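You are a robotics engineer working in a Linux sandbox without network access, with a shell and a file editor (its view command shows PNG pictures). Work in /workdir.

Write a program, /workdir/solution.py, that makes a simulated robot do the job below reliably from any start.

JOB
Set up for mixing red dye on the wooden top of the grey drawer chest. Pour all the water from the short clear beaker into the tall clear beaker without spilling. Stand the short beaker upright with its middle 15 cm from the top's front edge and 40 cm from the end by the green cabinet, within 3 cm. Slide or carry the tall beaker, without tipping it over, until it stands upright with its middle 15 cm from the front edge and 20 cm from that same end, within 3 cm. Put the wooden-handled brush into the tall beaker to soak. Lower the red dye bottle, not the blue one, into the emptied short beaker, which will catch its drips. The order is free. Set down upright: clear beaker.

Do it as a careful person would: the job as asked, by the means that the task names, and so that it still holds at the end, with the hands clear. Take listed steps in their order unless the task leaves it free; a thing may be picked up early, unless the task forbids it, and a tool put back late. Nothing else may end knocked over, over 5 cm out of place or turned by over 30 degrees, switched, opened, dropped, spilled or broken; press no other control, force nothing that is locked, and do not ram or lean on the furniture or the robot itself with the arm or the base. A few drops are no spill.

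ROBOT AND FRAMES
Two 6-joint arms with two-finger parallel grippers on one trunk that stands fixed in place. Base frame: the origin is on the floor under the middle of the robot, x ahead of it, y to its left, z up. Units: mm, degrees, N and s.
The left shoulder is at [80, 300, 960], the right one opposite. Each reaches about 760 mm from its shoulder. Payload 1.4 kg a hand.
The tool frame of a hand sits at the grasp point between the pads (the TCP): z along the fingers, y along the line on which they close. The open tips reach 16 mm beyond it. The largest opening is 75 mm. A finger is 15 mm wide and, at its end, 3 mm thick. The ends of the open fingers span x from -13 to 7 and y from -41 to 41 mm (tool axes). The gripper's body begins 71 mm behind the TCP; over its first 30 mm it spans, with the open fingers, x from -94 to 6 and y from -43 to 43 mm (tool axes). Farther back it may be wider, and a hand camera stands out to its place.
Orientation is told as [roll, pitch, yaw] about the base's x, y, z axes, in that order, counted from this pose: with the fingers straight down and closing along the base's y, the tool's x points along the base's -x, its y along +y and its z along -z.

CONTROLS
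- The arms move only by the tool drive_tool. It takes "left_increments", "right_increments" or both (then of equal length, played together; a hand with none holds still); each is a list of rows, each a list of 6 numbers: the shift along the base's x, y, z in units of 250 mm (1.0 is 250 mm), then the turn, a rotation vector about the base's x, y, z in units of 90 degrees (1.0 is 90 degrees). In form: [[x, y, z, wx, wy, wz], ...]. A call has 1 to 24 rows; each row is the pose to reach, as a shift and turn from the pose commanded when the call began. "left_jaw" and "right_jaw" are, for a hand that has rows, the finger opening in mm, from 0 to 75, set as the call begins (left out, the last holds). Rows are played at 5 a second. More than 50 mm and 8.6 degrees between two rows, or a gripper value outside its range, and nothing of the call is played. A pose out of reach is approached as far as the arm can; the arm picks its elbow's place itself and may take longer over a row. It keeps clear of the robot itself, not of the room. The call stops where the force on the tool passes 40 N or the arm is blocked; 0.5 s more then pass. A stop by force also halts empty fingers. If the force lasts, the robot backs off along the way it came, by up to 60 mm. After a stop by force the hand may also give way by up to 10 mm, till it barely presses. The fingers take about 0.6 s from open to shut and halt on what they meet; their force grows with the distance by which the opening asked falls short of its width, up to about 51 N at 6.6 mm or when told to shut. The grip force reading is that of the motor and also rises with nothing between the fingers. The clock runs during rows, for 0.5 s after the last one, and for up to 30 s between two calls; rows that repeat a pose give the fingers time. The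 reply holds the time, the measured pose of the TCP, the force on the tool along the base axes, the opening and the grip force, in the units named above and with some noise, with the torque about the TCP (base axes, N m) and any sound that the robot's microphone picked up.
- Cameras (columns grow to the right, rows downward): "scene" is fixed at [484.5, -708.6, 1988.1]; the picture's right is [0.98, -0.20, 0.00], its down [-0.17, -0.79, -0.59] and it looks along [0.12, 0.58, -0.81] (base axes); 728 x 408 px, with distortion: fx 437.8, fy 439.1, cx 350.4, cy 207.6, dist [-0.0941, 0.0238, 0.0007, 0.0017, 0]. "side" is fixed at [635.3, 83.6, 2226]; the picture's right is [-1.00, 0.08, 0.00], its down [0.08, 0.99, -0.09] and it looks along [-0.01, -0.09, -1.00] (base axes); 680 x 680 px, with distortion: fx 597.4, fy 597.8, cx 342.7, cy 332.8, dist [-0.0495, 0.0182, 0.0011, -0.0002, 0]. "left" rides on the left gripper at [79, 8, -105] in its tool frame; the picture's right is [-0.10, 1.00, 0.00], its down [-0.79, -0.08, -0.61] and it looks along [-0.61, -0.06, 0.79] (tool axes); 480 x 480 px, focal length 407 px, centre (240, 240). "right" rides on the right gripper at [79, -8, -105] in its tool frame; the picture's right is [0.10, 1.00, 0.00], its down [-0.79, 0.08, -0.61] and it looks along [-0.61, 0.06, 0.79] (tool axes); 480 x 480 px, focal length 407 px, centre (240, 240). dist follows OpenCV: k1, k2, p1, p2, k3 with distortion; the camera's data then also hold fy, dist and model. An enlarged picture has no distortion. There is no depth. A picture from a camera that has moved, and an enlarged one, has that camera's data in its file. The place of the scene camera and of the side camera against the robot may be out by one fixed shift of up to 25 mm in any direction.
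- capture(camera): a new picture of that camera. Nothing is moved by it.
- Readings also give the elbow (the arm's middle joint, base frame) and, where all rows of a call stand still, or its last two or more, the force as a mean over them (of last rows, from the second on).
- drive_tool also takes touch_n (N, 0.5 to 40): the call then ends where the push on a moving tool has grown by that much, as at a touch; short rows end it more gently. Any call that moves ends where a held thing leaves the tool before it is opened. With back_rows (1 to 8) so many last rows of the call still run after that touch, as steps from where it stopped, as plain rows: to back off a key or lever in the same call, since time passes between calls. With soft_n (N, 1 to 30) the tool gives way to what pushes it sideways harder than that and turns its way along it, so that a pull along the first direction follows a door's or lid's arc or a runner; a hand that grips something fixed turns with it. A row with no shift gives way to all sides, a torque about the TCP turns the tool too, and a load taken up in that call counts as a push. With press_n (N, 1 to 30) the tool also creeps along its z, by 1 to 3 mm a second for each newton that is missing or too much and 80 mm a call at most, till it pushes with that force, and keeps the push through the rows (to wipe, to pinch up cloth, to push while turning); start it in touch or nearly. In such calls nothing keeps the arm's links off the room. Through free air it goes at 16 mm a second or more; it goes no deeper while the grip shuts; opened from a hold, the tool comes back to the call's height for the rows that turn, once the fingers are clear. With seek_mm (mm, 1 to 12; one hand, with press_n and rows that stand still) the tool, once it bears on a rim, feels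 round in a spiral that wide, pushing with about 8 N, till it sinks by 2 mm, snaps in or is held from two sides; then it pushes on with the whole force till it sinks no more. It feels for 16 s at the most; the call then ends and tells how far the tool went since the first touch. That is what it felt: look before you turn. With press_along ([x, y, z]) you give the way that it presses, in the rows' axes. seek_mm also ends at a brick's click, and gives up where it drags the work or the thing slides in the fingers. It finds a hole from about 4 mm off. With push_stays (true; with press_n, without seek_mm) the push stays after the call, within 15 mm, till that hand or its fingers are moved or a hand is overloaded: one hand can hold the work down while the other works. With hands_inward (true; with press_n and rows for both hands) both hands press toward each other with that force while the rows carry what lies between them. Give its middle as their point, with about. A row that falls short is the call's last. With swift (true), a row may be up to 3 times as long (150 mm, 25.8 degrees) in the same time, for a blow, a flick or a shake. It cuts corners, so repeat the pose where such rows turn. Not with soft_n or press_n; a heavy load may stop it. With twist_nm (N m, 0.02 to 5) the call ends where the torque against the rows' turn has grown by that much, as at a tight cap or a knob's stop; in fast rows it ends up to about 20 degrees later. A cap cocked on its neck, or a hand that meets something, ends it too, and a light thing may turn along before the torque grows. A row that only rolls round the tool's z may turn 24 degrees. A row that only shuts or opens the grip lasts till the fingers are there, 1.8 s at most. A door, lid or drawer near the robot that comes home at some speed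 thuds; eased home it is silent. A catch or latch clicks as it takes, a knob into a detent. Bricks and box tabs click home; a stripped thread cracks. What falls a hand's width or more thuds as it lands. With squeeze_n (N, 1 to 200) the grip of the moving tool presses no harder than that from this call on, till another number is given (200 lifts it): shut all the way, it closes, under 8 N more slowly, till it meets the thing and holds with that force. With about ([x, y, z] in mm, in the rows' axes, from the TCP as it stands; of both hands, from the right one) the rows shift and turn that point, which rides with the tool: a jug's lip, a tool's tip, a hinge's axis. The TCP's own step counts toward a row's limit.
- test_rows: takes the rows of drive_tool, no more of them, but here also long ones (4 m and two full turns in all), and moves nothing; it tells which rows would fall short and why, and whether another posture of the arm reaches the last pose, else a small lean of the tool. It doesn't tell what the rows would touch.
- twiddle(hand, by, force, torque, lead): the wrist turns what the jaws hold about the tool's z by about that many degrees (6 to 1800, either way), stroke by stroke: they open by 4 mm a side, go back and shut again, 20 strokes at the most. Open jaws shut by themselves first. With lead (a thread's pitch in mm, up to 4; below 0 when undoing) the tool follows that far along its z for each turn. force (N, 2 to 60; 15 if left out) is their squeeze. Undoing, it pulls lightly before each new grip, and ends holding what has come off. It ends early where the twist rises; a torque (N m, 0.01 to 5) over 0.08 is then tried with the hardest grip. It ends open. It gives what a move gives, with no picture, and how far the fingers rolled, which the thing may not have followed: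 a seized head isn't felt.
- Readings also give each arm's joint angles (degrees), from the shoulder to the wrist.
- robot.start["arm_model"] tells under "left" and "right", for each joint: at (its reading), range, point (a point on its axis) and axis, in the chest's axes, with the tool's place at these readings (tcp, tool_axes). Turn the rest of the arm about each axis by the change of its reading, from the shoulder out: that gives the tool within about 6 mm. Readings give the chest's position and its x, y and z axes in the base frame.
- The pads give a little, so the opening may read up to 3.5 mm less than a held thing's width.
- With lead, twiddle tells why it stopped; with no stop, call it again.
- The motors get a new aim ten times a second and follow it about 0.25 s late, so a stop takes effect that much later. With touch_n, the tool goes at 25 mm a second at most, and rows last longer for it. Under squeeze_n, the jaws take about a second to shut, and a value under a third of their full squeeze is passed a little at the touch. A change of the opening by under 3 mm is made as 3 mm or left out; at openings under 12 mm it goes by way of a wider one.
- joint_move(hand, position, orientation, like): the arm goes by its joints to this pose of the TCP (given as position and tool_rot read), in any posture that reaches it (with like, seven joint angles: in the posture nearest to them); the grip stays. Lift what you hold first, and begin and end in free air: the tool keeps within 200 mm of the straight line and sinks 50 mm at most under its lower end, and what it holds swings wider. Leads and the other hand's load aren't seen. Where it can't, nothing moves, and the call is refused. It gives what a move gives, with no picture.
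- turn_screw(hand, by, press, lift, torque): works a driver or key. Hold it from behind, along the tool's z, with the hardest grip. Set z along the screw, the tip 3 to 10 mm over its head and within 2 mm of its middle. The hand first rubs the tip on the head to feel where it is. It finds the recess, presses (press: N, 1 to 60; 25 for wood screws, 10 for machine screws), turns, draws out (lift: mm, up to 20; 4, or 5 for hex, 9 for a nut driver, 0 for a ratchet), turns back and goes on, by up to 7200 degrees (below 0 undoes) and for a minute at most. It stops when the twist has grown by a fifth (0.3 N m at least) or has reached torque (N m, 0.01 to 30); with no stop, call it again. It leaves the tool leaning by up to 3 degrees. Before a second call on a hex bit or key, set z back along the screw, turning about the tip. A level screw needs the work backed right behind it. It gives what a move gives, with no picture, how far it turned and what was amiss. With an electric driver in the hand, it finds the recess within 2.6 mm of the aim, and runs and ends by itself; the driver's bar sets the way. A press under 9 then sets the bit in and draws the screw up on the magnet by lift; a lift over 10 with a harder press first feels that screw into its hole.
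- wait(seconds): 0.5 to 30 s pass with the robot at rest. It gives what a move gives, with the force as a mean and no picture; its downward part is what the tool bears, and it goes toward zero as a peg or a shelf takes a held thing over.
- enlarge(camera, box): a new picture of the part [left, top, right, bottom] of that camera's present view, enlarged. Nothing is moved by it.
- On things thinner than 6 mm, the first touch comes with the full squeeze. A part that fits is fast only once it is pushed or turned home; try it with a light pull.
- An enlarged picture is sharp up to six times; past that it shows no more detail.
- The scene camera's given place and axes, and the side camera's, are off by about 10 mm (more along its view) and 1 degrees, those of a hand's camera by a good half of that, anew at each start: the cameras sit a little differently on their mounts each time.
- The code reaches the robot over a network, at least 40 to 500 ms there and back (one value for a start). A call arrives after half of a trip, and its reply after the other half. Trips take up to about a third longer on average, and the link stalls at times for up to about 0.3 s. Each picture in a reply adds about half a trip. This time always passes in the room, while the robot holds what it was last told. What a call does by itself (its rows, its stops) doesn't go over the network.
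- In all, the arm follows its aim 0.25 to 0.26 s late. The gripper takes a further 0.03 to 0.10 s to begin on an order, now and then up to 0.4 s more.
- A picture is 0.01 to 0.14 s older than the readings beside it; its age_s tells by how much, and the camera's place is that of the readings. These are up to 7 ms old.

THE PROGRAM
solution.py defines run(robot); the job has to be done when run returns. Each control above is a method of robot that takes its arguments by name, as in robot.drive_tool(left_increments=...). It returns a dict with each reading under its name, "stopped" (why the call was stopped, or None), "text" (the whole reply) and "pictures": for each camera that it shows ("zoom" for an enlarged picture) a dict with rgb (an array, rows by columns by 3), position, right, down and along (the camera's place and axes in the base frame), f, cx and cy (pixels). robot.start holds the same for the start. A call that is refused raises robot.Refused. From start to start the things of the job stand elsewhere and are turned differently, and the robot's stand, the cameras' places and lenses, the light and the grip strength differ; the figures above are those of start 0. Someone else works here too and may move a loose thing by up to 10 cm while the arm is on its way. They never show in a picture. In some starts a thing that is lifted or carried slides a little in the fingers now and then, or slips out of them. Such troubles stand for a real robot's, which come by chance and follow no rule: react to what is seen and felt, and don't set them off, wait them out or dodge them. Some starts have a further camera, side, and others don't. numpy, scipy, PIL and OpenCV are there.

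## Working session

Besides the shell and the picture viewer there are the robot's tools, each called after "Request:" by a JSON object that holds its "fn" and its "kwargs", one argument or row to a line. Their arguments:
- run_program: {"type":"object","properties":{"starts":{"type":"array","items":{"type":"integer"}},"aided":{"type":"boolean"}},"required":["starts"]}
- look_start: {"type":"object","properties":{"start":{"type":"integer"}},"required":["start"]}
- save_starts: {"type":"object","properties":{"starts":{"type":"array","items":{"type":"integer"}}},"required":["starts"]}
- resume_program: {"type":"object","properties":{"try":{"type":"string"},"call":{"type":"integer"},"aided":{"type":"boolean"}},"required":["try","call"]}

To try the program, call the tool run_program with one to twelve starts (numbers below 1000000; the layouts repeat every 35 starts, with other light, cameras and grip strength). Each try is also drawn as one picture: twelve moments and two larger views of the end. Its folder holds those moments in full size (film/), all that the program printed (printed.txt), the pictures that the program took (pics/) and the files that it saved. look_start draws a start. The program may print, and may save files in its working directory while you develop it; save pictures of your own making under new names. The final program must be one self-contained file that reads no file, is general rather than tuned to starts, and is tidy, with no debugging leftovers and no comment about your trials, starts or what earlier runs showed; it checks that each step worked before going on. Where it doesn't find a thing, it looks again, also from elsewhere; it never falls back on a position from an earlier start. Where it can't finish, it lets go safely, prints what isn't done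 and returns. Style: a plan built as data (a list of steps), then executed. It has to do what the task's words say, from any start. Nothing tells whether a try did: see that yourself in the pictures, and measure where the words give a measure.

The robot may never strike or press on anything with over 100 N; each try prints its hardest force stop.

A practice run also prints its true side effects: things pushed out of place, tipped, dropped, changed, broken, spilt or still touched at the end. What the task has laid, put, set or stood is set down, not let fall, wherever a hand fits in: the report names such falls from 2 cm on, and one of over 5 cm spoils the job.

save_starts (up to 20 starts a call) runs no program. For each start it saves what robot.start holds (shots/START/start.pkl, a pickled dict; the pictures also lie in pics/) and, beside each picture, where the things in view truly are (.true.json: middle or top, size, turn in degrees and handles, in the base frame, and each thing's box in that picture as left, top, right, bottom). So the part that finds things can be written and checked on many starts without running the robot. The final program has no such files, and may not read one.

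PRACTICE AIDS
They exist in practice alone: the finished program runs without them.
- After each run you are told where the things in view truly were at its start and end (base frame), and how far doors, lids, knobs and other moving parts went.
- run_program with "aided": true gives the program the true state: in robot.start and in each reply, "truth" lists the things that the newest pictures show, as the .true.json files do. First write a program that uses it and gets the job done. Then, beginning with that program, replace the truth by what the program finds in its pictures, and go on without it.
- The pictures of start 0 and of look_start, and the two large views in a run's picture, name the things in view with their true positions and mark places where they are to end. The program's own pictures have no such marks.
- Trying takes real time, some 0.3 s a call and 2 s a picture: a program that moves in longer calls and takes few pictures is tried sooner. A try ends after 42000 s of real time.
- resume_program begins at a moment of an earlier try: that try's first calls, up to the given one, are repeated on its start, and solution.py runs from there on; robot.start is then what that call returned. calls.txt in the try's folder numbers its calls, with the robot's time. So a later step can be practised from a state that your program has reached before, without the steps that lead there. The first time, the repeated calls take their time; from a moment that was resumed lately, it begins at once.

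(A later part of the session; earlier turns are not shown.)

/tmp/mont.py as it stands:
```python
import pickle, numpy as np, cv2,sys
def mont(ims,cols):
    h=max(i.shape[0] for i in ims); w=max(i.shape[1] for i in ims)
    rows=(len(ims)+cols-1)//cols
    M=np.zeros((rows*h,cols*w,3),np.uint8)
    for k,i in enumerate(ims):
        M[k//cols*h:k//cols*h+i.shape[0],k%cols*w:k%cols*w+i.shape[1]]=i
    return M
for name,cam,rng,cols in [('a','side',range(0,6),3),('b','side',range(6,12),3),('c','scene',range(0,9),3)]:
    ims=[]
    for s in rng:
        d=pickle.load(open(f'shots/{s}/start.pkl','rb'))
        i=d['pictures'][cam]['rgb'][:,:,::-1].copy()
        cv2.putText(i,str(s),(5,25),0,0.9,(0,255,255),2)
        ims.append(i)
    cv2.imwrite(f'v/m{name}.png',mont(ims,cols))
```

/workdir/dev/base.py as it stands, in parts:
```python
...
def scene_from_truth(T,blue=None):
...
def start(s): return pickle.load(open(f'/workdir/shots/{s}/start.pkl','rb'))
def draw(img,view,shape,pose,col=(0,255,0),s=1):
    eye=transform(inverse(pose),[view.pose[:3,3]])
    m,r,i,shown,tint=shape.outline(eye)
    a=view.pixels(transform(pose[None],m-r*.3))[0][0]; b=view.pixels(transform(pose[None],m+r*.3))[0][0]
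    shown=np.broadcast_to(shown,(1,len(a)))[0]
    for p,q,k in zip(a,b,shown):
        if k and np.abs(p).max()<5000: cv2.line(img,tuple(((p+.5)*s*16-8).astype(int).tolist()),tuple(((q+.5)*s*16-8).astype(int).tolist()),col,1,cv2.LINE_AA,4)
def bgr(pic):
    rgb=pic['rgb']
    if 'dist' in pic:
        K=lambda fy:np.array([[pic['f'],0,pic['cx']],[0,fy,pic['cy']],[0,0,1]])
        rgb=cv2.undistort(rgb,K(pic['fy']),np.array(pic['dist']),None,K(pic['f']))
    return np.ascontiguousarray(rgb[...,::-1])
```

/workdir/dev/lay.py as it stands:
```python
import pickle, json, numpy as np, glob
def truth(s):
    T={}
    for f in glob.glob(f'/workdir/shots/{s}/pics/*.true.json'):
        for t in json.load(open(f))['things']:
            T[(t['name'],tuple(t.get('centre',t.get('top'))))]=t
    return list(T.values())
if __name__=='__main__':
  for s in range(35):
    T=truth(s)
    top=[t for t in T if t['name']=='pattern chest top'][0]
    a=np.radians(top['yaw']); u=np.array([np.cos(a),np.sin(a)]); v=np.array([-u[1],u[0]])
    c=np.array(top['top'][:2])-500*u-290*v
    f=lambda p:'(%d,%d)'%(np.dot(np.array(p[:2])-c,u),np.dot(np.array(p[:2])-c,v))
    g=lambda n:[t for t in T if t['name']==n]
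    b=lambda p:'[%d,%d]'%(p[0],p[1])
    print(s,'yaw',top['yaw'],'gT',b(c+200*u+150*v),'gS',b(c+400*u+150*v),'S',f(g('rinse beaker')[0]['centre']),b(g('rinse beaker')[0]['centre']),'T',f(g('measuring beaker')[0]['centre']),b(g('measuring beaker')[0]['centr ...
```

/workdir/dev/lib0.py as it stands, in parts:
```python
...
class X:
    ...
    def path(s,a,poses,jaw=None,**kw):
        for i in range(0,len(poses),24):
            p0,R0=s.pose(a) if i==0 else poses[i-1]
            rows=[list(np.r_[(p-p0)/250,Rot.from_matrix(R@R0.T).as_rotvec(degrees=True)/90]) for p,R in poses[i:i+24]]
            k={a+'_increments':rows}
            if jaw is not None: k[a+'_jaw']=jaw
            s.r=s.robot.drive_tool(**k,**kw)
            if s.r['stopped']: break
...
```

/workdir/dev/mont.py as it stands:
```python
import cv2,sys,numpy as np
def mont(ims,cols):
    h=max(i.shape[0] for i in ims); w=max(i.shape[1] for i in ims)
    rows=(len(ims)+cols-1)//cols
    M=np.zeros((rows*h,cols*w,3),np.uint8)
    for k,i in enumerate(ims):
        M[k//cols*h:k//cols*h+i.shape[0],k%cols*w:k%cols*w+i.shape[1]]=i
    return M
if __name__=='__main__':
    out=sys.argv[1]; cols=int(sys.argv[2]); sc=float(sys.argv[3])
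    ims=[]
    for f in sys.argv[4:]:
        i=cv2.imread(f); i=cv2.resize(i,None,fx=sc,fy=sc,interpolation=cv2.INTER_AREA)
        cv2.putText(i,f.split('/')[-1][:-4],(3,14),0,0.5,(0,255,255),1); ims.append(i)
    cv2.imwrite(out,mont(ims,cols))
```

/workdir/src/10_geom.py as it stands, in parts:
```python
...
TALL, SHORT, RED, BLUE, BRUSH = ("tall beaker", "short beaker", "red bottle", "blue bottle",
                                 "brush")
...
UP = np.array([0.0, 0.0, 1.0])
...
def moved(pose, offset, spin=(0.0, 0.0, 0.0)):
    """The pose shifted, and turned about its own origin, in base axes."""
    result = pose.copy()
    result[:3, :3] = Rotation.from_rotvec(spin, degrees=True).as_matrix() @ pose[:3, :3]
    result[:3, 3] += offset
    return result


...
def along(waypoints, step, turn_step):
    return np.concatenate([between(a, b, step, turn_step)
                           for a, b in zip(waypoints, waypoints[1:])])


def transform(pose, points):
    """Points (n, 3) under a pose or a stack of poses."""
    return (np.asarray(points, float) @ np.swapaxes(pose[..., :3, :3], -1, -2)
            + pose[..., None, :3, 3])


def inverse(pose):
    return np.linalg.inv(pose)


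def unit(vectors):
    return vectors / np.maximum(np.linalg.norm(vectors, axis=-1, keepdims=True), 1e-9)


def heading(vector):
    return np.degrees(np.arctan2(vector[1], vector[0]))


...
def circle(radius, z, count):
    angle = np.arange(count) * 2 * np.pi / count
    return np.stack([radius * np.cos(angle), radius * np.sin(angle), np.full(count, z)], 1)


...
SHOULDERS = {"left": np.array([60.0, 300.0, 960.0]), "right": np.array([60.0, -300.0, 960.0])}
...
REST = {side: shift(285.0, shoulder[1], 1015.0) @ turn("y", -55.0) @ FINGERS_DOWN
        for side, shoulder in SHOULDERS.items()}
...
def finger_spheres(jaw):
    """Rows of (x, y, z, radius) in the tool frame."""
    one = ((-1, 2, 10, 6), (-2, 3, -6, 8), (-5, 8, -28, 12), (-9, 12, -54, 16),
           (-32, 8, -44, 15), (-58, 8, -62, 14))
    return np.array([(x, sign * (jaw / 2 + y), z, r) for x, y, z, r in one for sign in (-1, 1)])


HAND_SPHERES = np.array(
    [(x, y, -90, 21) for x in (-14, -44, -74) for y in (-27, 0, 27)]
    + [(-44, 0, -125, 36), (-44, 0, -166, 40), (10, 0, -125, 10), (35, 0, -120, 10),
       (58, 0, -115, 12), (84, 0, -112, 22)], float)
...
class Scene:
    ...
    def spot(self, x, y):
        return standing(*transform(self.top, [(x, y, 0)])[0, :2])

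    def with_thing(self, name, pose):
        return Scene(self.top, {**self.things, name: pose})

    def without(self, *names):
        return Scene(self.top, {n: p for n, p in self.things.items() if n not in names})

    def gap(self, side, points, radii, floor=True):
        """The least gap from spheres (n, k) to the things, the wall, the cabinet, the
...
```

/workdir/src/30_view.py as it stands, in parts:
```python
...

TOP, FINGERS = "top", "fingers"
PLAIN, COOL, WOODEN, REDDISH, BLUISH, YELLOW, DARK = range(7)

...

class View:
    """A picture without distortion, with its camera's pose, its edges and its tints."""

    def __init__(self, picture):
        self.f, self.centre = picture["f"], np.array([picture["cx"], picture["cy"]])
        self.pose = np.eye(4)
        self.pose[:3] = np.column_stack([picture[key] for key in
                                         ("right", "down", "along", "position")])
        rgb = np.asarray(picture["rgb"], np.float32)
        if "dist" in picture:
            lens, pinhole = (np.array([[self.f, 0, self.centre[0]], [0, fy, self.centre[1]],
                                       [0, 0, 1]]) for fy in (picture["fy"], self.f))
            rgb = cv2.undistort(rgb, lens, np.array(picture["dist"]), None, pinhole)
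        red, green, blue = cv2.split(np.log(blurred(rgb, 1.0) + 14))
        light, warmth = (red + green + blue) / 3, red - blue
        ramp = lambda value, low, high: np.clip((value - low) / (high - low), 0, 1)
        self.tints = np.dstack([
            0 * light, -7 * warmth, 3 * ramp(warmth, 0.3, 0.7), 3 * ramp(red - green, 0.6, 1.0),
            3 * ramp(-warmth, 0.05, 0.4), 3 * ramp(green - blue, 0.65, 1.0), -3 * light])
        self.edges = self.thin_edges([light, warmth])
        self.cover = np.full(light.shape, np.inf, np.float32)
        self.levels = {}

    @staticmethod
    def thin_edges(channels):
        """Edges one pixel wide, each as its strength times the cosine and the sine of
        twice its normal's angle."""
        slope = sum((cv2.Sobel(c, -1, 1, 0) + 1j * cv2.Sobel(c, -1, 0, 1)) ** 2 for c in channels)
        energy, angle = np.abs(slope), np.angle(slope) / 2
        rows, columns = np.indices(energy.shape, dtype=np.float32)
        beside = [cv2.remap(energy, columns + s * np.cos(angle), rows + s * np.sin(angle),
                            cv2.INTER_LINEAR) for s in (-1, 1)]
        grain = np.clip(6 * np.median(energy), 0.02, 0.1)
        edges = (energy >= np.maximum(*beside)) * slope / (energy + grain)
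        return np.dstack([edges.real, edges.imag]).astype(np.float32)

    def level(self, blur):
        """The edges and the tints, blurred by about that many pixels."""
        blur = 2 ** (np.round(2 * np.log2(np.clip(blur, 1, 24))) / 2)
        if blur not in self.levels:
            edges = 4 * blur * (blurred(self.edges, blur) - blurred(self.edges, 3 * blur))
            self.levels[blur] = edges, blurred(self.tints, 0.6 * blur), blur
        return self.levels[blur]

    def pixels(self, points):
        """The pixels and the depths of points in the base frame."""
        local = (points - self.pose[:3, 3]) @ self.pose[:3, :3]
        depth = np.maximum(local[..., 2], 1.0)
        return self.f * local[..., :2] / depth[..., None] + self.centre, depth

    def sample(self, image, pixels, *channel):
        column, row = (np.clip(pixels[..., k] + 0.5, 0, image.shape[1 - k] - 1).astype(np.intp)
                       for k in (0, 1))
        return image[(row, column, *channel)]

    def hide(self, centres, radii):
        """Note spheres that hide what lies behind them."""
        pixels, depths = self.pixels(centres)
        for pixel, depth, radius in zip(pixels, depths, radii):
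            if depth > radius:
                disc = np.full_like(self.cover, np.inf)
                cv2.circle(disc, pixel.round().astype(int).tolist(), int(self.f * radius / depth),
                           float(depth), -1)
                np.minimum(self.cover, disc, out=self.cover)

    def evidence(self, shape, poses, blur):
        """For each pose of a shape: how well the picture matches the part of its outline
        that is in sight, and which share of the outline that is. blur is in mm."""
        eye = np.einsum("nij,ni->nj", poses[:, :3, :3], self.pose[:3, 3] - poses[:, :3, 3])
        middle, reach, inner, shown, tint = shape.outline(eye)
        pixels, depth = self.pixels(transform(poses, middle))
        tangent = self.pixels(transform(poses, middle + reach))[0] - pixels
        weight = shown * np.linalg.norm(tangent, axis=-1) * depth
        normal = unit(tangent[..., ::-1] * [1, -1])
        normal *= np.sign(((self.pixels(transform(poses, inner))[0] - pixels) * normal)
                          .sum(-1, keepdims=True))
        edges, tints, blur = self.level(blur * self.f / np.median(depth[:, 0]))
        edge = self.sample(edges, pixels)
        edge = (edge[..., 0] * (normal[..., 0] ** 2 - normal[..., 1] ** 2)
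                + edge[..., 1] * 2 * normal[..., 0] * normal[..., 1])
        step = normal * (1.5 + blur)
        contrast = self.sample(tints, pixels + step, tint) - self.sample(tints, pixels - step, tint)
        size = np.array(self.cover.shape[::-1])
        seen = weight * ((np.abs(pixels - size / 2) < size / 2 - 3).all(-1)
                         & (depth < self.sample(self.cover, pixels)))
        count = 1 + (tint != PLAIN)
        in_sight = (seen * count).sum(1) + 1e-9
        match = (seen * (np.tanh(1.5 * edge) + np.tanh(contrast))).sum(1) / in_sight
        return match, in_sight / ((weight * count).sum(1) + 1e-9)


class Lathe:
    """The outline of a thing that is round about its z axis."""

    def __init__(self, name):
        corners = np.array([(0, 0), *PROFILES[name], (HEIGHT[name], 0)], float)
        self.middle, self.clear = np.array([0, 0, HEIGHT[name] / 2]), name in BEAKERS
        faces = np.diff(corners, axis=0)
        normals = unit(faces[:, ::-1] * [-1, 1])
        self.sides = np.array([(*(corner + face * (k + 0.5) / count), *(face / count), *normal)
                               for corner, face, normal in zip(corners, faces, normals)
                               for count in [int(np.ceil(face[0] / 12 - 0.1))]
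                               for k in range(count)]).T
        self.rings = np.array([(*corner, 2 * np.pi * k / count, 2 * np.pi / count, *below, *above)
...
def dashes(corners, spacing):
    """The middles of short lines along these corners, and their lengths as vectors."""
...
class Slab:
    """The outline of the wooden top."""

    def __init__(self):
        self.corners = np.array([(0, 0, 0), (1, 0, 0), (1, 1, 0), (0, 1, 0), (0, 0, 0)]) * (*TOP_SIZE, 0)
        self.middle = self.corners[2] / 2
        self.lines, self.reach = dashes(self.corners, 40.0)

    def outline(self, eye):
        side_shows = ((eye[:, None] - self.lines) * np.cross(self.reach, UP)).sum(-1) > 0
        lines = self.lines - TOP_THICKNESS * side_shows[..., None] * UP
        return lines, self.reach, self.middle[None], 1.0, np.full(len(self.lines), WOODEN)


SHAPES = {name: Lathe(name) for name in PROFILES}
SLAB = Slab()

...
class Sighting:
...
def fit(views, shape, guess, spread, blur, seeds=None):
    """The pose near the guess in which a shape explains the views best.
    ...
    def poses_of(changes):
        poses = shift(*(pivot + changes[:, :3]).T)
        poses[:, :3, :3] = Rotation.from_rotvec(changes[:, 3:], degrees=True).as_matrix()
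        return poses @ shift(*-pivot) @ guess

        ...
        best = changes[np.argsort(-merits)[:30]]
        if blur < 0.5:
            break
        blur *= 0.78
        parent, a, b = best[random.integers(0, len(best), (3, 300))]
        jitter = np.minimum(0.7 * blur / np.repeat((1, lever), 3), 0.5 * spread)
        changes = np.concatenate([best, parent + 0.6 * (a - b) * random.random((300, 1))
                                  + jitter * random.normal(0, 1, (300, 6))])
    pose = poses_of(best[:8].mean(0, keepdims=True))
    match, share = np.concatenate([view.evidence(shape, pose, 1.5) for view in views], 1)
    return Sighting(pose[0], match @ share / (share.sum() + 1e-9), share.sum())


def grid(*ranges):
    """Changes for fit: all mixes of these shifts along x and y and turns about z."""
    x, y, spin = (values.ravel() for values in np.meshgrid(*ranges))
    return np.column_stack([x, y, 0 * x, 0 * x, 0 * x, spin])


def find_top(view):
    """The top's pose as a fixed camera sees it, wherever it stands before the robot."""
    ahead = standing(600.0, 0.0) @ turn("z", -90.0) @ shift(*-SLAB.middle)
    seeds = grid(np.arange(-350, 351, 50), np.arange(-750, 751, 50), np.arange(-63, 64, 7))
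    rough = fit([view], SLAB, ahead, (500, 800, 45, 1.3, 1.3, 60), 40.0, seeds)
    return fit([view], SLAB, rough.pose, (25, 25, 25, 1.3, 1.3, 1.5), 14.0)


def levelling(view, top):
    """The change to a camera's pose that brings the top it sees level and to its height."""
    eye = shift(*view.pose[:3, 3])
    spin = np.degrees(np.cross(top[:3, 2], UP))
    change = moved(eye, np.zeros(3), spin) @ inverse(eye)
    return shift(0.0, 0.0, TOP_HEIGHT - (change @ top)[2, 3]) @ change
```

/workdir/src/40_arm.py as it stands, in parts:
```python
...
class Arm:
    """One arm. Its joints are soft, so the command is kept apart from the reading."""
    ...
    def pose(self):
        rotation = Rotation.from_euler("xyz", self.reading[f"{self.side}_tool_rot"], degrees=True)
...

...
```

View /workdir/v/a.png

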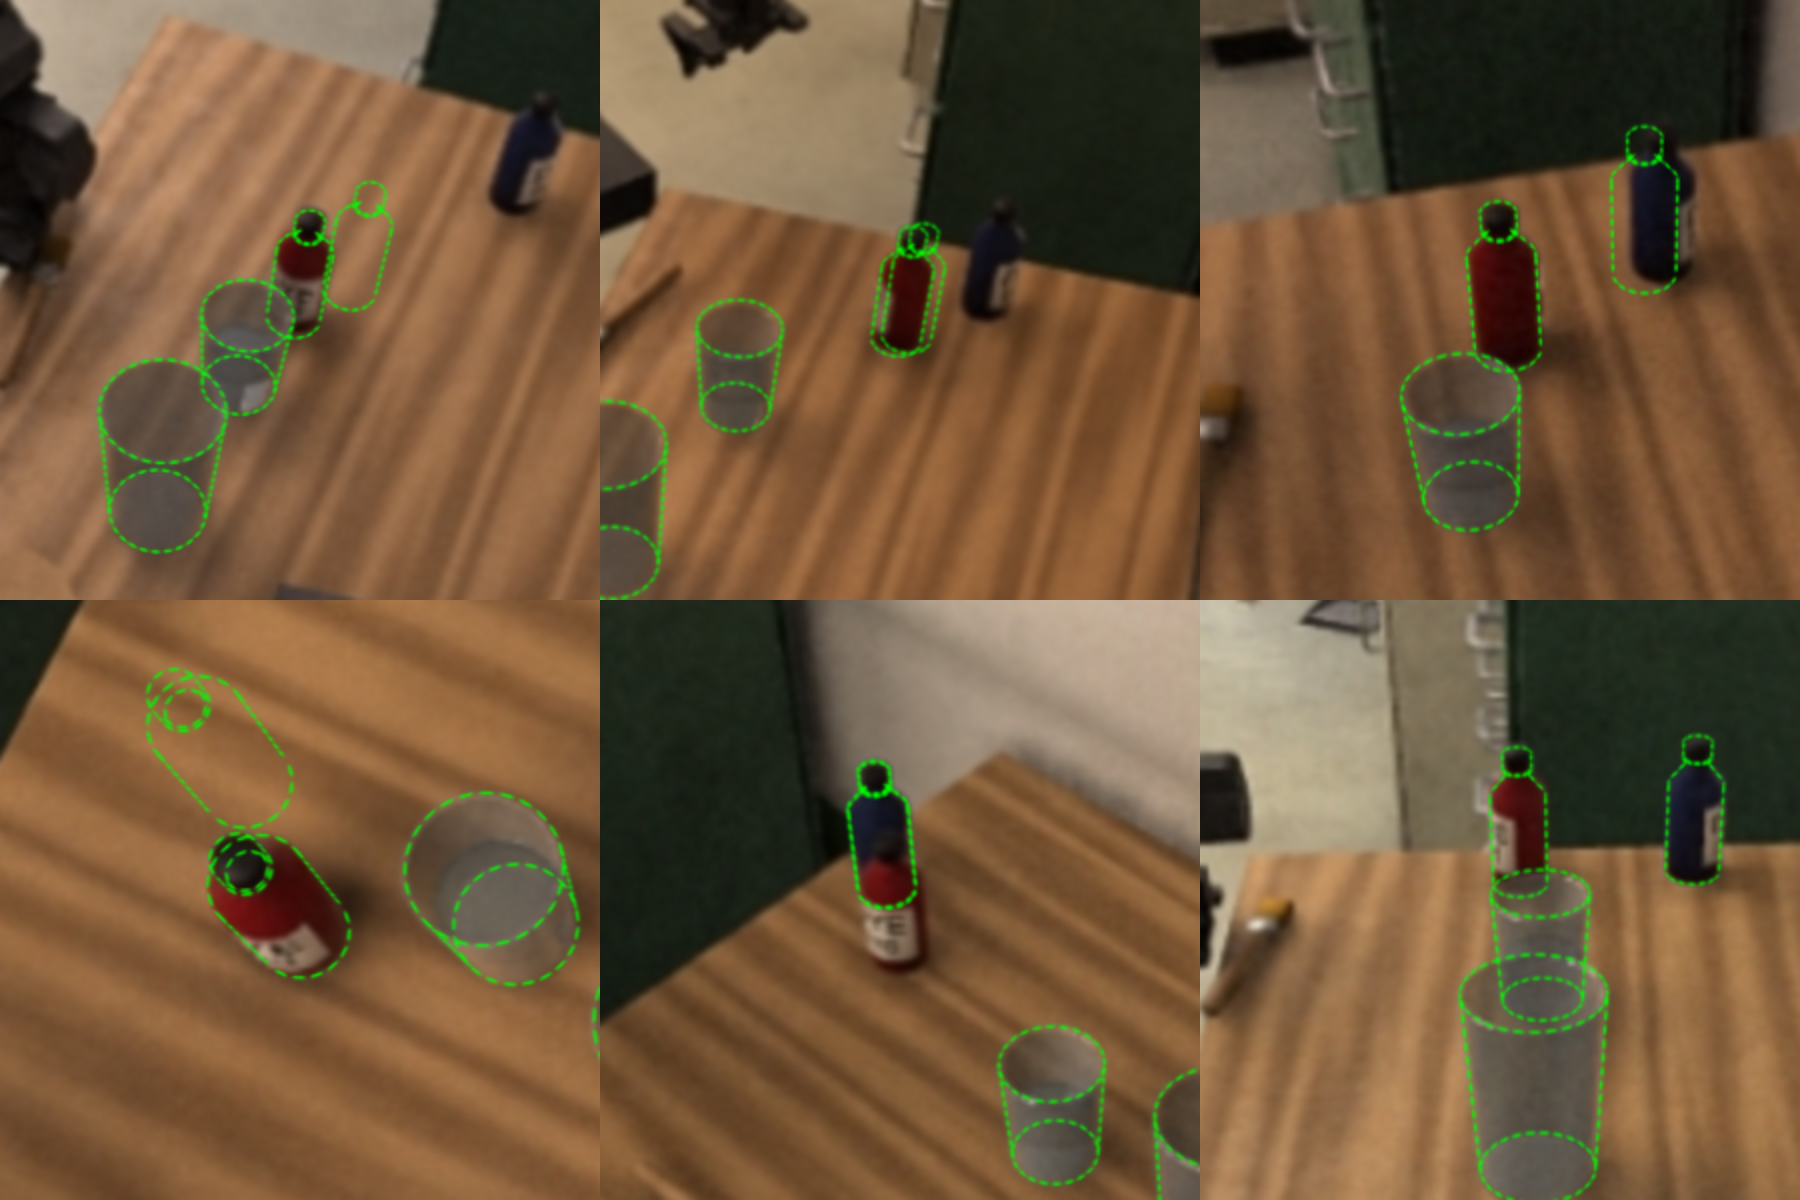

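```bash
cd /workdir && python3 - <<'EOF'
s=open('src/30_view.py').read()
a=s.index('        ramp = lambda'); b=s.index('        self.edges =')
s=s[:a]+'''        redness = ramp(red - green, 0.55, 0.95) - ramp(-warmth, -0.05, 0.3)
        self.tints = np.dstack([0 * light, -7 * warmth, 3 * ramp(warmth, 0.3, 0.7), 3 * redness,
                                -3 * redness, 3 * ramp(green - blue, 0.6, 0.95), -3 * light])
'''+s[b:]
s=s.replace('''class View:''','''def ramp(value, low, high):
    return np.clip((value - low) / (high - low), 0, 1)


class View:''')
a=s.index('    def sample(self'); b=s.index('    def hide(')
s=s[:a]+'''    @staticmethod
    def sample(image, pixels, *channel):
        column, row = (np.clip(pixels[..., k] + 0.5, 0, image.shape[1 - k] - 1).astype(np.intp)
                       for k in (0, 1))
        return image[(row, column, *channel)]

'''+s[b:]
a=s.index('        normal *= np.sign'); b=s.index('        size = np.array')
s=s[:a]+'''        inward = self.pixels(transform(poses, inner))[0] - pixels
        normal *= np.sign((inward * normal).sum(-1, keepdims=True))
        edges, tints, blur = self.level(blur * self.f / np.median(depth[:, 0]))
        edge = cv2.remap(edges, pixels.astype(np.float32), None, cv2.INTER_LINEAR)
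        edge = (edge[..., 0] * (normal[..., 0] ** 2 - normal[..., 1] ** 2)
                + edge[..., 1] * 2 * normal[..., 0] * normal[..., 1])
        step = normal * (1.5 + blur)
        outside, *insides = (self.sample(tints, pixels + way, tint)
                             for way in (-step, step, step + shape.solid * inward))
        contrast = np.tanh(np.array(insides) - outside).mean(0)
'''+s[b:]
s=s.replace('(np.tanh(1.5 * edge) + np.tanh(contrast))','(np.tanh(1.3 * edge) + contrast)')
s=s.replace('''z axis."""

    def __init__(self, name):''','''z axis."""
    solid = 0.5

    def __init__(self, name):''').replace('''wooden top."""

''','''wooden top."""
    solid = 0.02

''')
s=s.replace("pose = poses_of(best[:8].mean(0, keepdims=True))","pose = poses_of(best[:1])")
open('src/30_view.py','w').write(s)
EOF
cat > dev/t_things.py <<'EOF'
from base import *
import base
cam=sys.argv[1]
for kv in sys.argv[2:]: exec(kv,base.__dict__)
E=[];TE=[]
for s in range(40):
    sc=scene_from_truth(truth(s)); pic=start(s)['pictures'][cam]; v=View(pic); ft=find_top(v)
    T=levelling(v,ft.pose)@ft.pose; TE.append(np.r_[transform(T,[(300,200,0)])[0,:2]-transform(sc.top,[(300,200,0)])[0,:2],920-transform(ft.pose,[SLAB.middle])[0,2]])
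    v.pose=sc.top@inverse(ft.pose)@v.pose
    line='%2d top %.2f'%(s,ft.match); im=cv2.resize(bgr(pic),None,fx=2,fy=2); bad=ft.match<.65
    for name in (TALL,SHORT,RED,BLUE):
        g=grid(np.arange(20,1050,12),np.arange(20,630,12),[0]); g[:,:3]=g[:,:3]@sc.top[:3,:3].T
        f=fit([v],SHAPES[name],sc.top,(1e4,1e4,0,0,0,0),6.,g); draw(im,v,SHAPES[name],f.pose,s=2)
        e=(f.pose-sc.things[name])[:2,3] if name in sc.things else (np.nan,np.nan)
        line+=' | %s m %.2f %5.1f %5.1f'%(name[:4],f.match,*e); bad|=f.match<.4 or np.hypot(*e)>9
        if np.hypot(*e)<20: E.append(e)
    if bad: print(line,flush=True)
    cv2.imwrite(f'/workdir/v/th_{s}_{cam}.png',im)
print(cam,'things',np.mean(E,0).round(1),np.std(E,0).round(1),'top',np.mean(TE,0).round(1),np.std(TE,0).round(1))
EOF
cd dev; export OMP_NUM_THREADS=1 OPENBLAS_NUM_THREADS=1; (python3 t_things.py scene > /tmp/a & python3 t_things.py side > /tmp/b; wait; cat /tmp/a /tmp/b)
```

```text
 0 top 0.76 | tall m 0.76   2.1  -2.5 | shor m 0.71  -0.4  -2.3 | red  m 0.37   0.3   1.9 | blue m 0.47   0.0   2.4
 4 top 0.78 | tall m 0.63   1.3   2.8 | shor m 0.62   2.8   4.6 | red  m 0.46   2.6  -2.2 | blue m 0.38   nan   nan
 5 top 0.79 | tall m 0.63   1.1  -1.1 | shor m 0.61  -1.1   0.6 | red  m 0.66  -4.4   3.3 | blue m 0.33   nan   nan
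 7 top 0.82 | tall m 0.59   0.4  -7.1 | shor m 0.59   0.8  -5.0 | red  m 0.51  -1.9  -8.0 | blue m 0.39   nan   nan
 8 top 0.82 | tall m 0.65   1.3   0.8 | shor m 0.71   1.2   0.8 | red  m 0.57   1.1  -0.9 | blue m 0.40   nan   nan
 9 top 0.77 | tall m 0.73   0.6  -5.8 | shor m 0.69   0.1  -4.4 | red  m 0.65   0.9  -5.0 | blue m 0.33   4.3  -9.7
10 top 0.81 | tall m 0.58   0.5  -4.8 | shor m 0.64  -0.7  -3.8 | red  m 0.50  -1.5  -4.6 | blue m 0.39   nan   nan
20 top 0.78 | tall m 0.67   4.8  -6.8 | shor m 0.66  -1.1  -5.0 | red  m 0.60  -0.0 -11.4 | blue m 0.37  -4.2  -5.2
25 top 0.77 | tall m 0.78   0.7   1.3 | shor m 0.73   0.2   2.0 | red  m 0.50  -2.4   1.1 | blue m 0.40  -3.7   0.5
36 top 0.76 | tall m 0.76   1.8  -3.7 | shor m 0.69  -0.4  -2.4 | red  m 0.47  -1.8   0.4 | blue m 0.39   nan   nan
scene things [ 0.4 -0.6] [2.3 3.5] top [  0.1   3.5 -13.6] [14.4 11.3 14.8]
 1 top 0.77 | tall m 0.73   1.4  -3.5 | shor m 0.60  -0.6  -1.7 | red  m 0.46  -1.7  -1.0 | blue m 0.37   nan   nan
 4 top 0.79 | tall m 0.73   0.3  -1.1 | shor m 0.66   1.8  -1.2 | red  m 0.49   1.4  -0.8 | blue m 0.40   nan   nan
 5 top 0.81 | tall m 0.72   1.7  -1.8 | shor m 0.70   0.2  -1.8 | red  m 0.50  -1.0   0.8 | blue m 0.36   nan   nan
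 7 top 0.77 | tall m 0.72   0.1  -1.7 | shor m 0.62   1.9  -1.0 | red  m 0.47   2.4  -0.4 | blue m 0.36   nan   nan
 9 top 0.75 | tall m 0.68  -2.2  -1.2 | shor m 0.69  -1.4  -0.5 | red  m 0.46  -2.3   0.2 | blue m 0.35  -3.1  -0.8
17 top 0.85 | tall m 0.74   1.2  -2.2 | shor m 0.69   2.2  -1.0 | red  m 0.45   1.3   0.2 | blue m 0.36   nan   nan
22 top 0.84 | tall m 0.77   0.9   0.7 | shor m 0.71   2.5   0.2 | red  m 0.44   2.0   2.3 | blue m 0.38   nan   nan
25 top 0.85 | tall m 0.72   0.2   2.2 | shor m 0.64   0.6   3.7 | red  m 0.50   1.6   2.3 | blue m 0.33   2.8   3.2
31 top 0.74 | tall m 0.73   0.9  -2.6 | shor m 0.72   1.4  -0.3 | red  m 0.38  -0.9  -1.2 | blue m 0.49   nan   nan
36 top 0.80 | tall m 0.71   1.1  -0.5 | shor m 0.72   0.4   0.2 | red  m 0.39  -1.1   4.4 | blue m 0.44   nan   nan
38 top 0.76 | tall m 0.73   2.0  -2.3 | shor m 0.72   0.9  -2.4 | red  m 0.49   0.2  -0.3 | blue m 0.39   nan   nan
side things [1.3 0.6] [1.6 1.9] top [-3.5 -1.9 -9.1] [9.8 6.3 8.9]
```

```bash
cd /workdir && python3 - <<'EOF'
s=open('src/30_view.py').read()
s=s.replace('''SHAPES = {name''','''class Fingers:
    """The outline of the wide open fingers in the tool frame, as the hand's camera sees it."""
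    solid = 0.3
    middle = np.array([79.0, 0.0, -105.0])

    def __init__(self):
        lines, reach = dashes(FINGER_OUTLINE, 3.0)
        inner = (lines + np.mean(FINGER_OUTLINE, 0)) / 2
        self.parts = [np.concatenate([part, part * [1, -1, 1]]) for part in (lines, reach, inner)]

    def outline(self, eye):
        return *self.parts, 1.0, np.full(len(self.parts[0]), DARK)


SHAPES = {name''').replace("SLAB = Slab()","SLAB, FINGERS = Slab(), Fingers()").replace('TOP, FINGERS = "top", "fingers"\n','FINGER_OUTLINE = ((0,0,0),(1,1,1))\n')
open('src/30_view.py','w').write(s)
EOF
cat > dev/t_fing.py <<'EOF'
from base import *
import base
from mont import mont
def tool(st,side):
    class R: start=st
    return Arm(R,side).pose
D=[]
for s in range(40):
    st=start(s)
    for side in ('left','right'):
        v=View(st['pictures'][side]); v.pose=inverse(tool(st,side))@v.pose; D.append((s,side,v,st['pictures'][side]))
v=D[0][2]
def back(u,axis,val):
    d=v.pose[:3,:3]@np.r_[(np.array(u)-240)/407,1]; return v.pose[:3,3]+d*(val-v.pose[axis,3])/d[axis]
C=np.array([back((137,340),1,-37.5),back((136,228),1,-37.5),back((129,209),2,16),back((121,210),2,16),back((92,255),0,7),back((30,315),0,8)])*[1,-1,1]
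print(C.round(1))
for it in range(4):
    base.FINGER_OUTLINE=C; F=Fingers(); M=[]; obs=[]
    for s,side,v,pic in D:
        f=fit([v],F,np.eye(4),(4,4,4,.5,.5,.5),3.0); M.append(f); v.levels={}
    ok=[k for k,f in enumerate(M) if f.match>.5]
    # edge points
    pts=[]
    for k in ok:
        v=D[k][2]; g=np.log(cv2.GaussianBlur(D[k][3]['rgb'].astype(np.float32).mean(2),(0,0),.8)+60)
        for sg in (1,-1):
            for j in range(len(C)-1):
                for t in (np.linspace(.15,.85,5) if j!=2 else [.5]):
                    A=transform(M[k].pose,C[j:j+2]*[1,sg,1]); a,b=v.pixels(A)[0]; p=a+(b-a)*t; n=unit((b-a)[::-1]*[1,-1]); o=np.arange(-5,5.1,.25)
                    q=p+o[:,None]*n; prof=np.abs(np.gradient(ndimage.map_coordinates(g,q[:,::-1].T,order=1)))
                    w=np.maximum(prof-.6*prof.max(),0)
                    if prof.max()>.015 and 5<p[0]<475: pts.append((ok.index(k),sg,j,*(w@q/w.sum())))
    pts=np.array(pts); ki=pts[:,0].astype(int); J=pts[:,2].astype(int); P=np.array([inverse(D[k][2].pose) for k in ok]); C0=C.copy()
    def res(x):
        c=x[:18].reshape(6,3); m=x[18:].reshape(-1,6); R=Rotation.from_rotvec(m[:,3:],degrees=True).as_matrix()
        def pr(X):
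            X=X*np.c_[np.ones(len(X)),pts[:,1],np.ones(len(X))]; X=np.einsum('nij,nj->ni',R[ki],X-F.middle)+F.middle+m[ki,:3]; X=np.einsum('nij,nj->ni',P[ki,:3,:3],X)+P[ki,:3,3]; return 407*X[:,:2]/X[:,2:]+240
        a,b=pr(c[J]),pr(c[J+1]); n=unit((b-a)[:,::-1]*[1,-1]); r=((pts[:,3:]-a)*n).sum(1); r=r/(1+(r/1.5)**2)**.25
        return np.r_[r/.7,(m/[3.5,3.5,3.5,.5,.5,.5]).ravel(),(c-C0).ravel()/3,(c[:2,1]-37.5)*5,(c[2:4,2]-16)*5]
    x0=np.r_[C.ravel(),np.concatenate([np.r_[transform(M[k].pose,[F.middle])[0]-F.middle,Rotation.from_matrix(M[k].pose[:3,:3]).as_rotvec(degrees=True)] for k in ok])]
    r=optimize.least_squares(res,x0,max_nfev=8); C=r.x[:18].reshape(6,3); m=r.x[18:].reshape(-1,6)
    print(len(ok),'match',np.percentile([f.match for f in M],[0,5,50]).round(2),'res',np.median(np.abs(r.fun[:len(pts)]))*.7,m.mean(0).round(2),m.std(0).round(2)); print(C.round(1).tolist(),flush=True)
ims=[]
for k in np.argsort([f.match for f in M])[[0,1,2,3,4,5,30,60]]:
    im=bgr(D[k][3]); draw(im,D[k][2],F,M[k].pose); ims.append(im)
cv2.imwrite('/workdir/v/a.png',mont(ims,4))
EOF
cd dev; time python3 t_fing.py
```

```text
[[-23.8  37.5 -18.8]
 [  0.5  37.5  10.2]
 [  4.8  40.1  16. ]
 [  4.7  43.   16. ]
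 [  7.   44.7 -11.3]
 [  8.   53.3 -35. ]]
78 match [0.45 0.54 0.84] res 0.14144250789536011 [-0.14 -0.02 -1.01 -0.   -0.03 -0.  ] [4.32 3.27 6.22 0.33 0.3  0.29]
[[-29.1, 37.8, -13.3], [-5.0, 37.4, 15.1], [5.9, 37.7, 15.8], [6.0, 40.4, 15.9], [7.2, 44.3, -12.3], [7.5, 53.2, -35.0]]
78 match [0.34 0.55 0.85] res 0.1327842214339861 [-0.03 -0.12 -0.71 -0.01 -0.02 -0.  ] [4.24 3.23 5.98 0.35 0.32 0.26]
[[-28.4, 37.7, -13.5], [-5.8, 37.4, 14.6], [2.6, 37.7, 15.6], [6.5, 39.7, 16.2], [7.2, 44.3, -13.2], [8.0, 52.6, -35.2]]
78 match [0.37 0.53 0.84] res 0.12920133439495 [ 0.02 -0.08 -0.79  0.   -0.02  0.01] [4.26 3.23 5.96 0.33 0.31 0.29]
[[-28.3, 37.7, -12.8], [-6.1, 37.4, 14.6], [4.8, 37.7, 15.9], [6.0, 40.1, 15.9], [6.9, 44.4, -12.9], [7.5, 53.0, -35.1]]
78 match [0.34 0.54 0.85] res 0.133253287413023 [ 0.01 -0.14 -0.59 -0.01 -0.02 -0.01] [4.25 3.26 5.95 0.34 0.31 0.27]
[[-27.8, 37.6, -13.0], [-6.0, 37.4, 14.4], [2.8, 37.7, 15.6], [6.5, 39.6, 16.2], [7.1, 44.3, -13.4], [8.0, 52.4, -35.3]]
real	5m28.725s
user	3m25.525s
sys	0m10.013s
```

View /workdir/v/a.png

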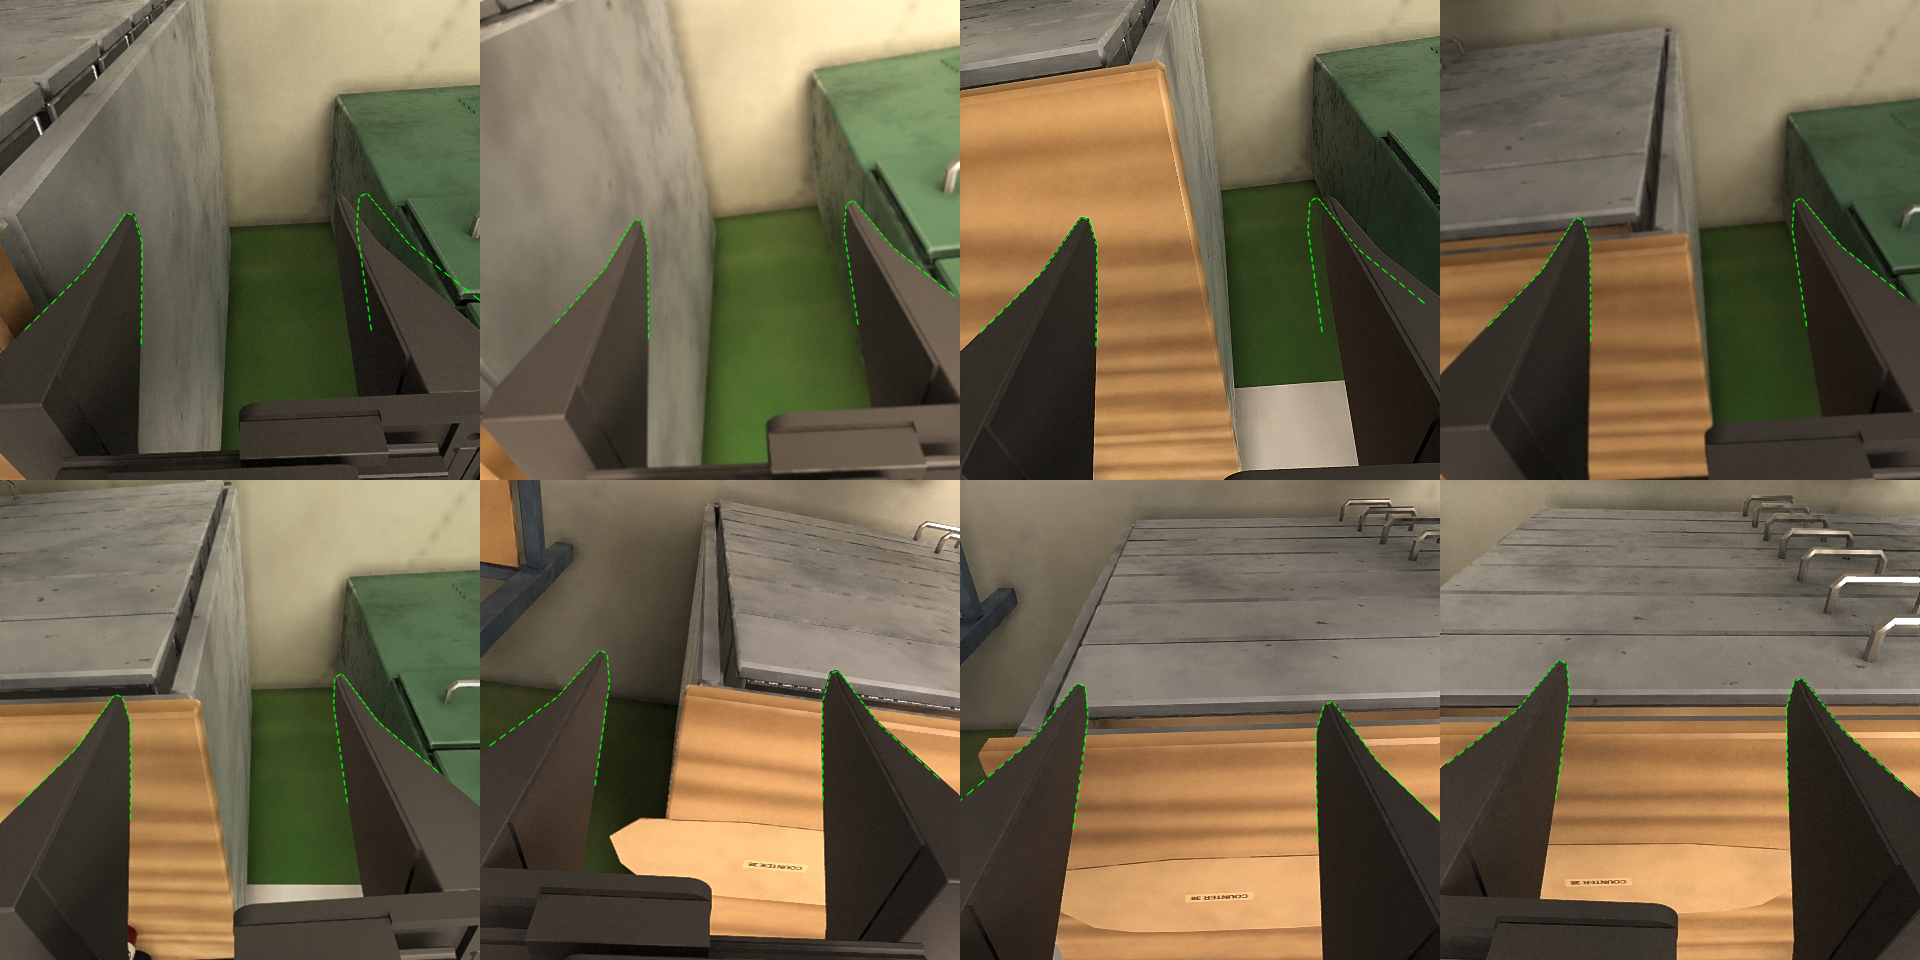

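```bash
cd /workdir && python3 - <<'EOF'
s=open('src/30_view.py').read()
s=s.replace('FINGER_OUTLINE = ((0,0,0),(1,1,1))\n','''FINGER_OUTLINE = ((-28, 37.6, -13), (-6, 37.4, 14.5), (4, 37.7, 15.8), (6.3, 39.9, 16),
                  (7, 44.3, -13.2), (7.8, 52.7, -35.2))
''').replace("self.thin_edges([light, warmth])","self.thin_edges([light, warmth, green - (red + blue) / 2])")
a=s.index('    def hide('); b=s.index('    def evidence(')
s=s[:a]+'''    def hide(self, spheres):
        """Note spheres, as rows of (x, y, z, radius), that hide what lies behind them."""
        pixels, depths = self.pixels(spheres[:, :3])
        for k in np.argsort(-depths):
            if depths[k] > 2 * spheres[k, 3]:
                cv2.circle(self.cover, pixels[k].round().astype(int).tolist(),
                           int(self.f * spheres[k, 3] / depths[k]), float(depths[k]), -1)

'''+s[b:]
open('src/30_view.py','w').write(s)
EOF
cat > dev/t_rest.py <<'EOF'
from base import *
for s in range(40):
    st=start(s); sc=scene_from_truth(truth(s)); line='%2d'%s
    class R: start=st
    g=sc.with_thing(TALL,sc.spot(200,150)).with_thing(SHORT,sc.spot(400,150))
    for side in SHOULDERS:
        S=np.r_[HAND_SPHERES,finger_spheres(75)]; p=Arm(R,side).pose
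        W=along([p,moved(p,UP*max(0,1020-p[2,3])),REST[side]],10,5)
        L=transform(inverse(sc.top),transform(p,S[:,:3])); out=np.hypot(np.maximum(np.maximum(-L[:,0],L[:,0]-1060),0),np.maximum(-L[:,1],0))-S[:,3]
        low=out[L[:,2]-S[:,3]<0]
        line+=' | %s %s edge %4.0f way %4.0f rest %4.0f goal %4.0f'%(side[0],p[:3,3].astype(int),low.min() if len(low) else 999,sc.without(BRUSH).gap(side,transform(W,S[:,:3]),S[:,3],False).min(),sc.without(BRUSH).gap(side,transform(W[-1:],S[:,:3]),S[:,3],False)[0],g.without(BRUSH).gap(side,transform(W[-1:],S[:,:3]),S[:,3],False)[0])
    b=inverse(sc.top)@sc.things[BRUSH]
    print(line,'brush',b[:2,3].astype(int),int(heading(b[:,2])))
EOF
cd dev; python3 t_rest.py
```

```text
 0 | l [ 306  299 1033] edge  999 way  159 rest  159 goal   97 | r [ 236 -462 1034] edge  999 way  346 rest  346 goal  343 brush [237  17] 3
 1 | l [306 302 884] edge   27 way  176 rest  178 goal  178 | r [ 306 -302  884] edge   70 way  302 rest  389 goal  405 brush [227  72] -9
 2 | l [ 306  300 1030] edge  999 way  152 rest  152 goal  113 | r [ 240 -466 1033] edge  999 way  276 rest  276 goal  332 brush [183  61] -3
 3 | l [ 305  302 1032] edge  999 way  -27 rest   37 goal   37 | r [ 237 -461 1034] edge  999 way  270 rest  286 goal  185 brush [641   5] 146
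 4 | l [299 246 885] edge   14 way  196 rest  285 goal  168 | r [ 307 -300  884] edge   54 way  310 rest  382 goal  417 brush [364  33] 7
 5 | l [ 236  463 1034] edge  999 way   52 rest   99 goal   99 | r [ 305 -302  883] edge   49 way  180 rest  271 goal  277 brush [315 -21] 101
 6 | l [ 237  461 1034] edge  999 way   68 rest  156 goal  156 | r [ 306 -302  884] edge   52 way  228 rest  298 goal  379 brush [242  56] -6
 7 | l [305 300 884] edge   19 way   92 rest  132 goal  132 | r [ 306 -299  884] edge   81 way  252 rest  347 goal  343 brush [311  58] 0
 8 | l [ 305  299 1032] edge  999 way  189 rest  196 goal  180 | r [ 236 -462 1034] edge  999 way  305 rest  305 goal  353 brush [496  69] 178
 9 | l [ 236  463 1034] edge  999 way  167 rest  246 goal  133 | r [ 395 -298  884] edge  330 way  417 rest  417 goal  417 brush [611  36] 129
10 | l [ 305  298 1032] edge  999 way  171 rest  175 goal  164 | r [ 236 -463 1034] edge  999 way  258 rest  258 goal  339 brush [266  17] 10
11 | l [ 237  462 1034] edge  999 way   25 rest  146 goal  116 | r [ 292 -378  884] edge   15 way  257 rest  277 goal  338 brush [419  67] -175
12 | l [305 302 884] edge   48 way  175 rest  183 goal  183 | r [ 307 -299  884] edge   36 way  307 rest  388 goal  386 brush [120  41] -12
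13 | l [ 236  462 1034] edge  999 way   46 rest  177 goal  136 | r [ 305 -302  884] edge   17 way  356 rest  417 goal  375 brush [400  26] 172
14 | l [ 305  302 1033] edge  999 way  186 rest  250 goal  156 | r [ 236 -462 1034] edge  999 way  393 rest  393 goal  417 brush [560  13] 169
15 | l [ 306  301 1032] edge  999 way  143 rest  201 goal  123 | r [ 237 -463 1034] edge  999 way  295 rest  295 goal  417 brush [526  65] -177
16 | l [ 236  462 1034] edge  999 way   26 rest  118 goal  118 | r [ 292 -378  884] edge   31 way  223 rest  236 goal  323 brush [203  20] 11
17 | l [ 234  460 1034] edge  999 way  172 rest  304 goal  145 | r [ 306 -302  884] edge   44 way  315 rest  389 goal  417 brush [557   8] 160
18 | l [ 237  461 1034] edge  999 way   52 rest  112 goal  112 | r [ 292 -376  884] edge   13 way  217 rest  306 goal  305 brush [503  -8] 81
19 | l [396 298 878] edge  340 way  360 rest  417 goal  417 | r [ 299 -246  884] edge   33 way  240 rest  251 goal  151 brush [401  64] -180
20 | l [ 236  459 1033] edge  999 way  -48 rest   61 goal   61 | r [ 396 -301  882] edge  254 way  319 rest  417 goal  417 brush [314   2] 160
21 | l [ 305  299 1033] edge  999 way   40 rest  140 goal  140 | r [ 237 -461 1034] edge  999 way  215 rest  215 goal  156 brush [264  49] 172
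22 | l [379 406 885] edge   65 way -108 rest   74 goal   74 | r [ 299 -245  884] edge   15 way  159 rest  258 goal  212 brush [532  37] 169
23 | l [298 242 885] edge   11 way  157 rest  157 goal  157 | r [ 306 -302  884] edge   42 way  160 rest  248 goal  373 brush [345  63] -5
24 | l [ 305  300 1032] edge  999 way  104 rest  104 goal  104 | r [ 236 -463 1034] edge  999 way  261 rest  261 goal  279 brush [214  42] 1
25 | l [ 305  301 1033] edge  999 way   -3 rest   44 goal   44 | r [ 236 -463 1034] edge  999 way  278 rest  278 goal  200 brush [344  66] -179
26 | l [ 304  299 1033] edge  999 way  272 rest  284 goal  188 | r [ 236 -462 1034] edge  999 way  316 rest  316 goal  417 brush [597 -18] 120
27 | l [298 246 884] edge   22 way  101 rest  130 goal  130 | r [ 300 -246  884] edge   12 way  134 rest  231 goal  279 brush [547   7] 169
28 | l [ 306  297 1033] edge  999 way  145 rest  145 goal  106 | r [ 237 -462 1034] edge  999 way  243 rest  243 goal  332 brush [480  -4] 72
29 | l [377 408 885] edge    9 way  -63 rest  114 goal  114 | r [ 306 -302  884] edge   21 way  225 rest  314 goal  256 brush [453  41] 169
30 | l [ 236  463 1034] edge  999 way   54 rest  143 goal  140 | r [ 299 -246  883] edge   15 way  160 rest  268 goal  344 brush [472   7] 163
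31 | l [ 237  464 1034] edge  999 way   24 rest  152 goal  124 | r [ 304 -302  884] edge   23 way  365 rest  417 goal  357 brush [245  60] -16
32 | l [305 300 888] edge   39 way  201 rest  275 goal  200 | r [ 307 -301  884] edge   48 way  313 rest  382 goal  417 brush [412  67] -4
33 | l [ 305  297 1032] edge  999 way  191 rest  193 goal  185 | r [ 236 -461 1034] edge  999 way  226 rest  226 goal  374 brush [210  76] -20
34 | l [ 236  463 1034] edge  999 way   40 rest  137 goal  137 | r [ 308 -302  884] edge   48 way  258 rest  337 goal  362 brush [205  60] 0
35 | l [ 306  299 1033] edge  999 way  159 rest  159 goal   97 | r [ 236 -462 1034] edge  999 way  346 rest  346 goal  343 brush [237  17] 3
36 | l [307 301 884] edge   27 way  176 rest  178 goal  178 | r [ 306 -302  883] edge   70 way  302 rest  389 goal  405 brush [227  72] -9
37 | l [ 306  302 1030] edge  999 way  152 rest  152 goal  113 | r [ 240 -465 1034] edge  999 way  276 rest  276 goal  332 brush [183  61] -3
38 | l [ 305  300 1032] edge  999 way  -26 rest   37 goal   37 | r [ 236 -462 1034] edge  999 way  270 rest  286 goal  185 brush [641   5] 146
39 | l [298 243 884] edge   15 way  197 rest  285 goal  168 | r [ 306 -302  884] edge   54 way  312 rest  382 goal  417 brush [364  33] 7
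```

```bash
cd /workdir && python3 - <<'EOF'
import cv2,sys,numpy as np,pickle
sys.path.insert(0,'dev')
from base import *
from mont import mont
ims=[]
for s,cam in ((1,'scene'),(22,'side'),(29,'side'),(20,'side'),(9,'side'),(3,'side'),(30,'scene'),(19,'scene')):
    sc=scene_from_truth(truth(s)); pic=start(s)['pictures'][cam]; v=View(pic); im=bgr(pic)
    for x,col in ((-100,(0,255,255)),(-200,(255,0,255)),(-300,(255,255,0))):
        P=transform(sc.top,[(x,100,-920),(x,640,-920),(x,640,0),(x,100,0),(x,100,-920)]); cv2.polylines(im,[v.pixels(P)[0].astype(np.int32)],False,col,1)
    ims.append(cv2.resize(im,None,fx=.66,fy=.66,interpolation=cv2.INTER_AREA))
cv2.imwrite('v/a.png',mont(ims,4))
EOF
```

```text
(no output)
```

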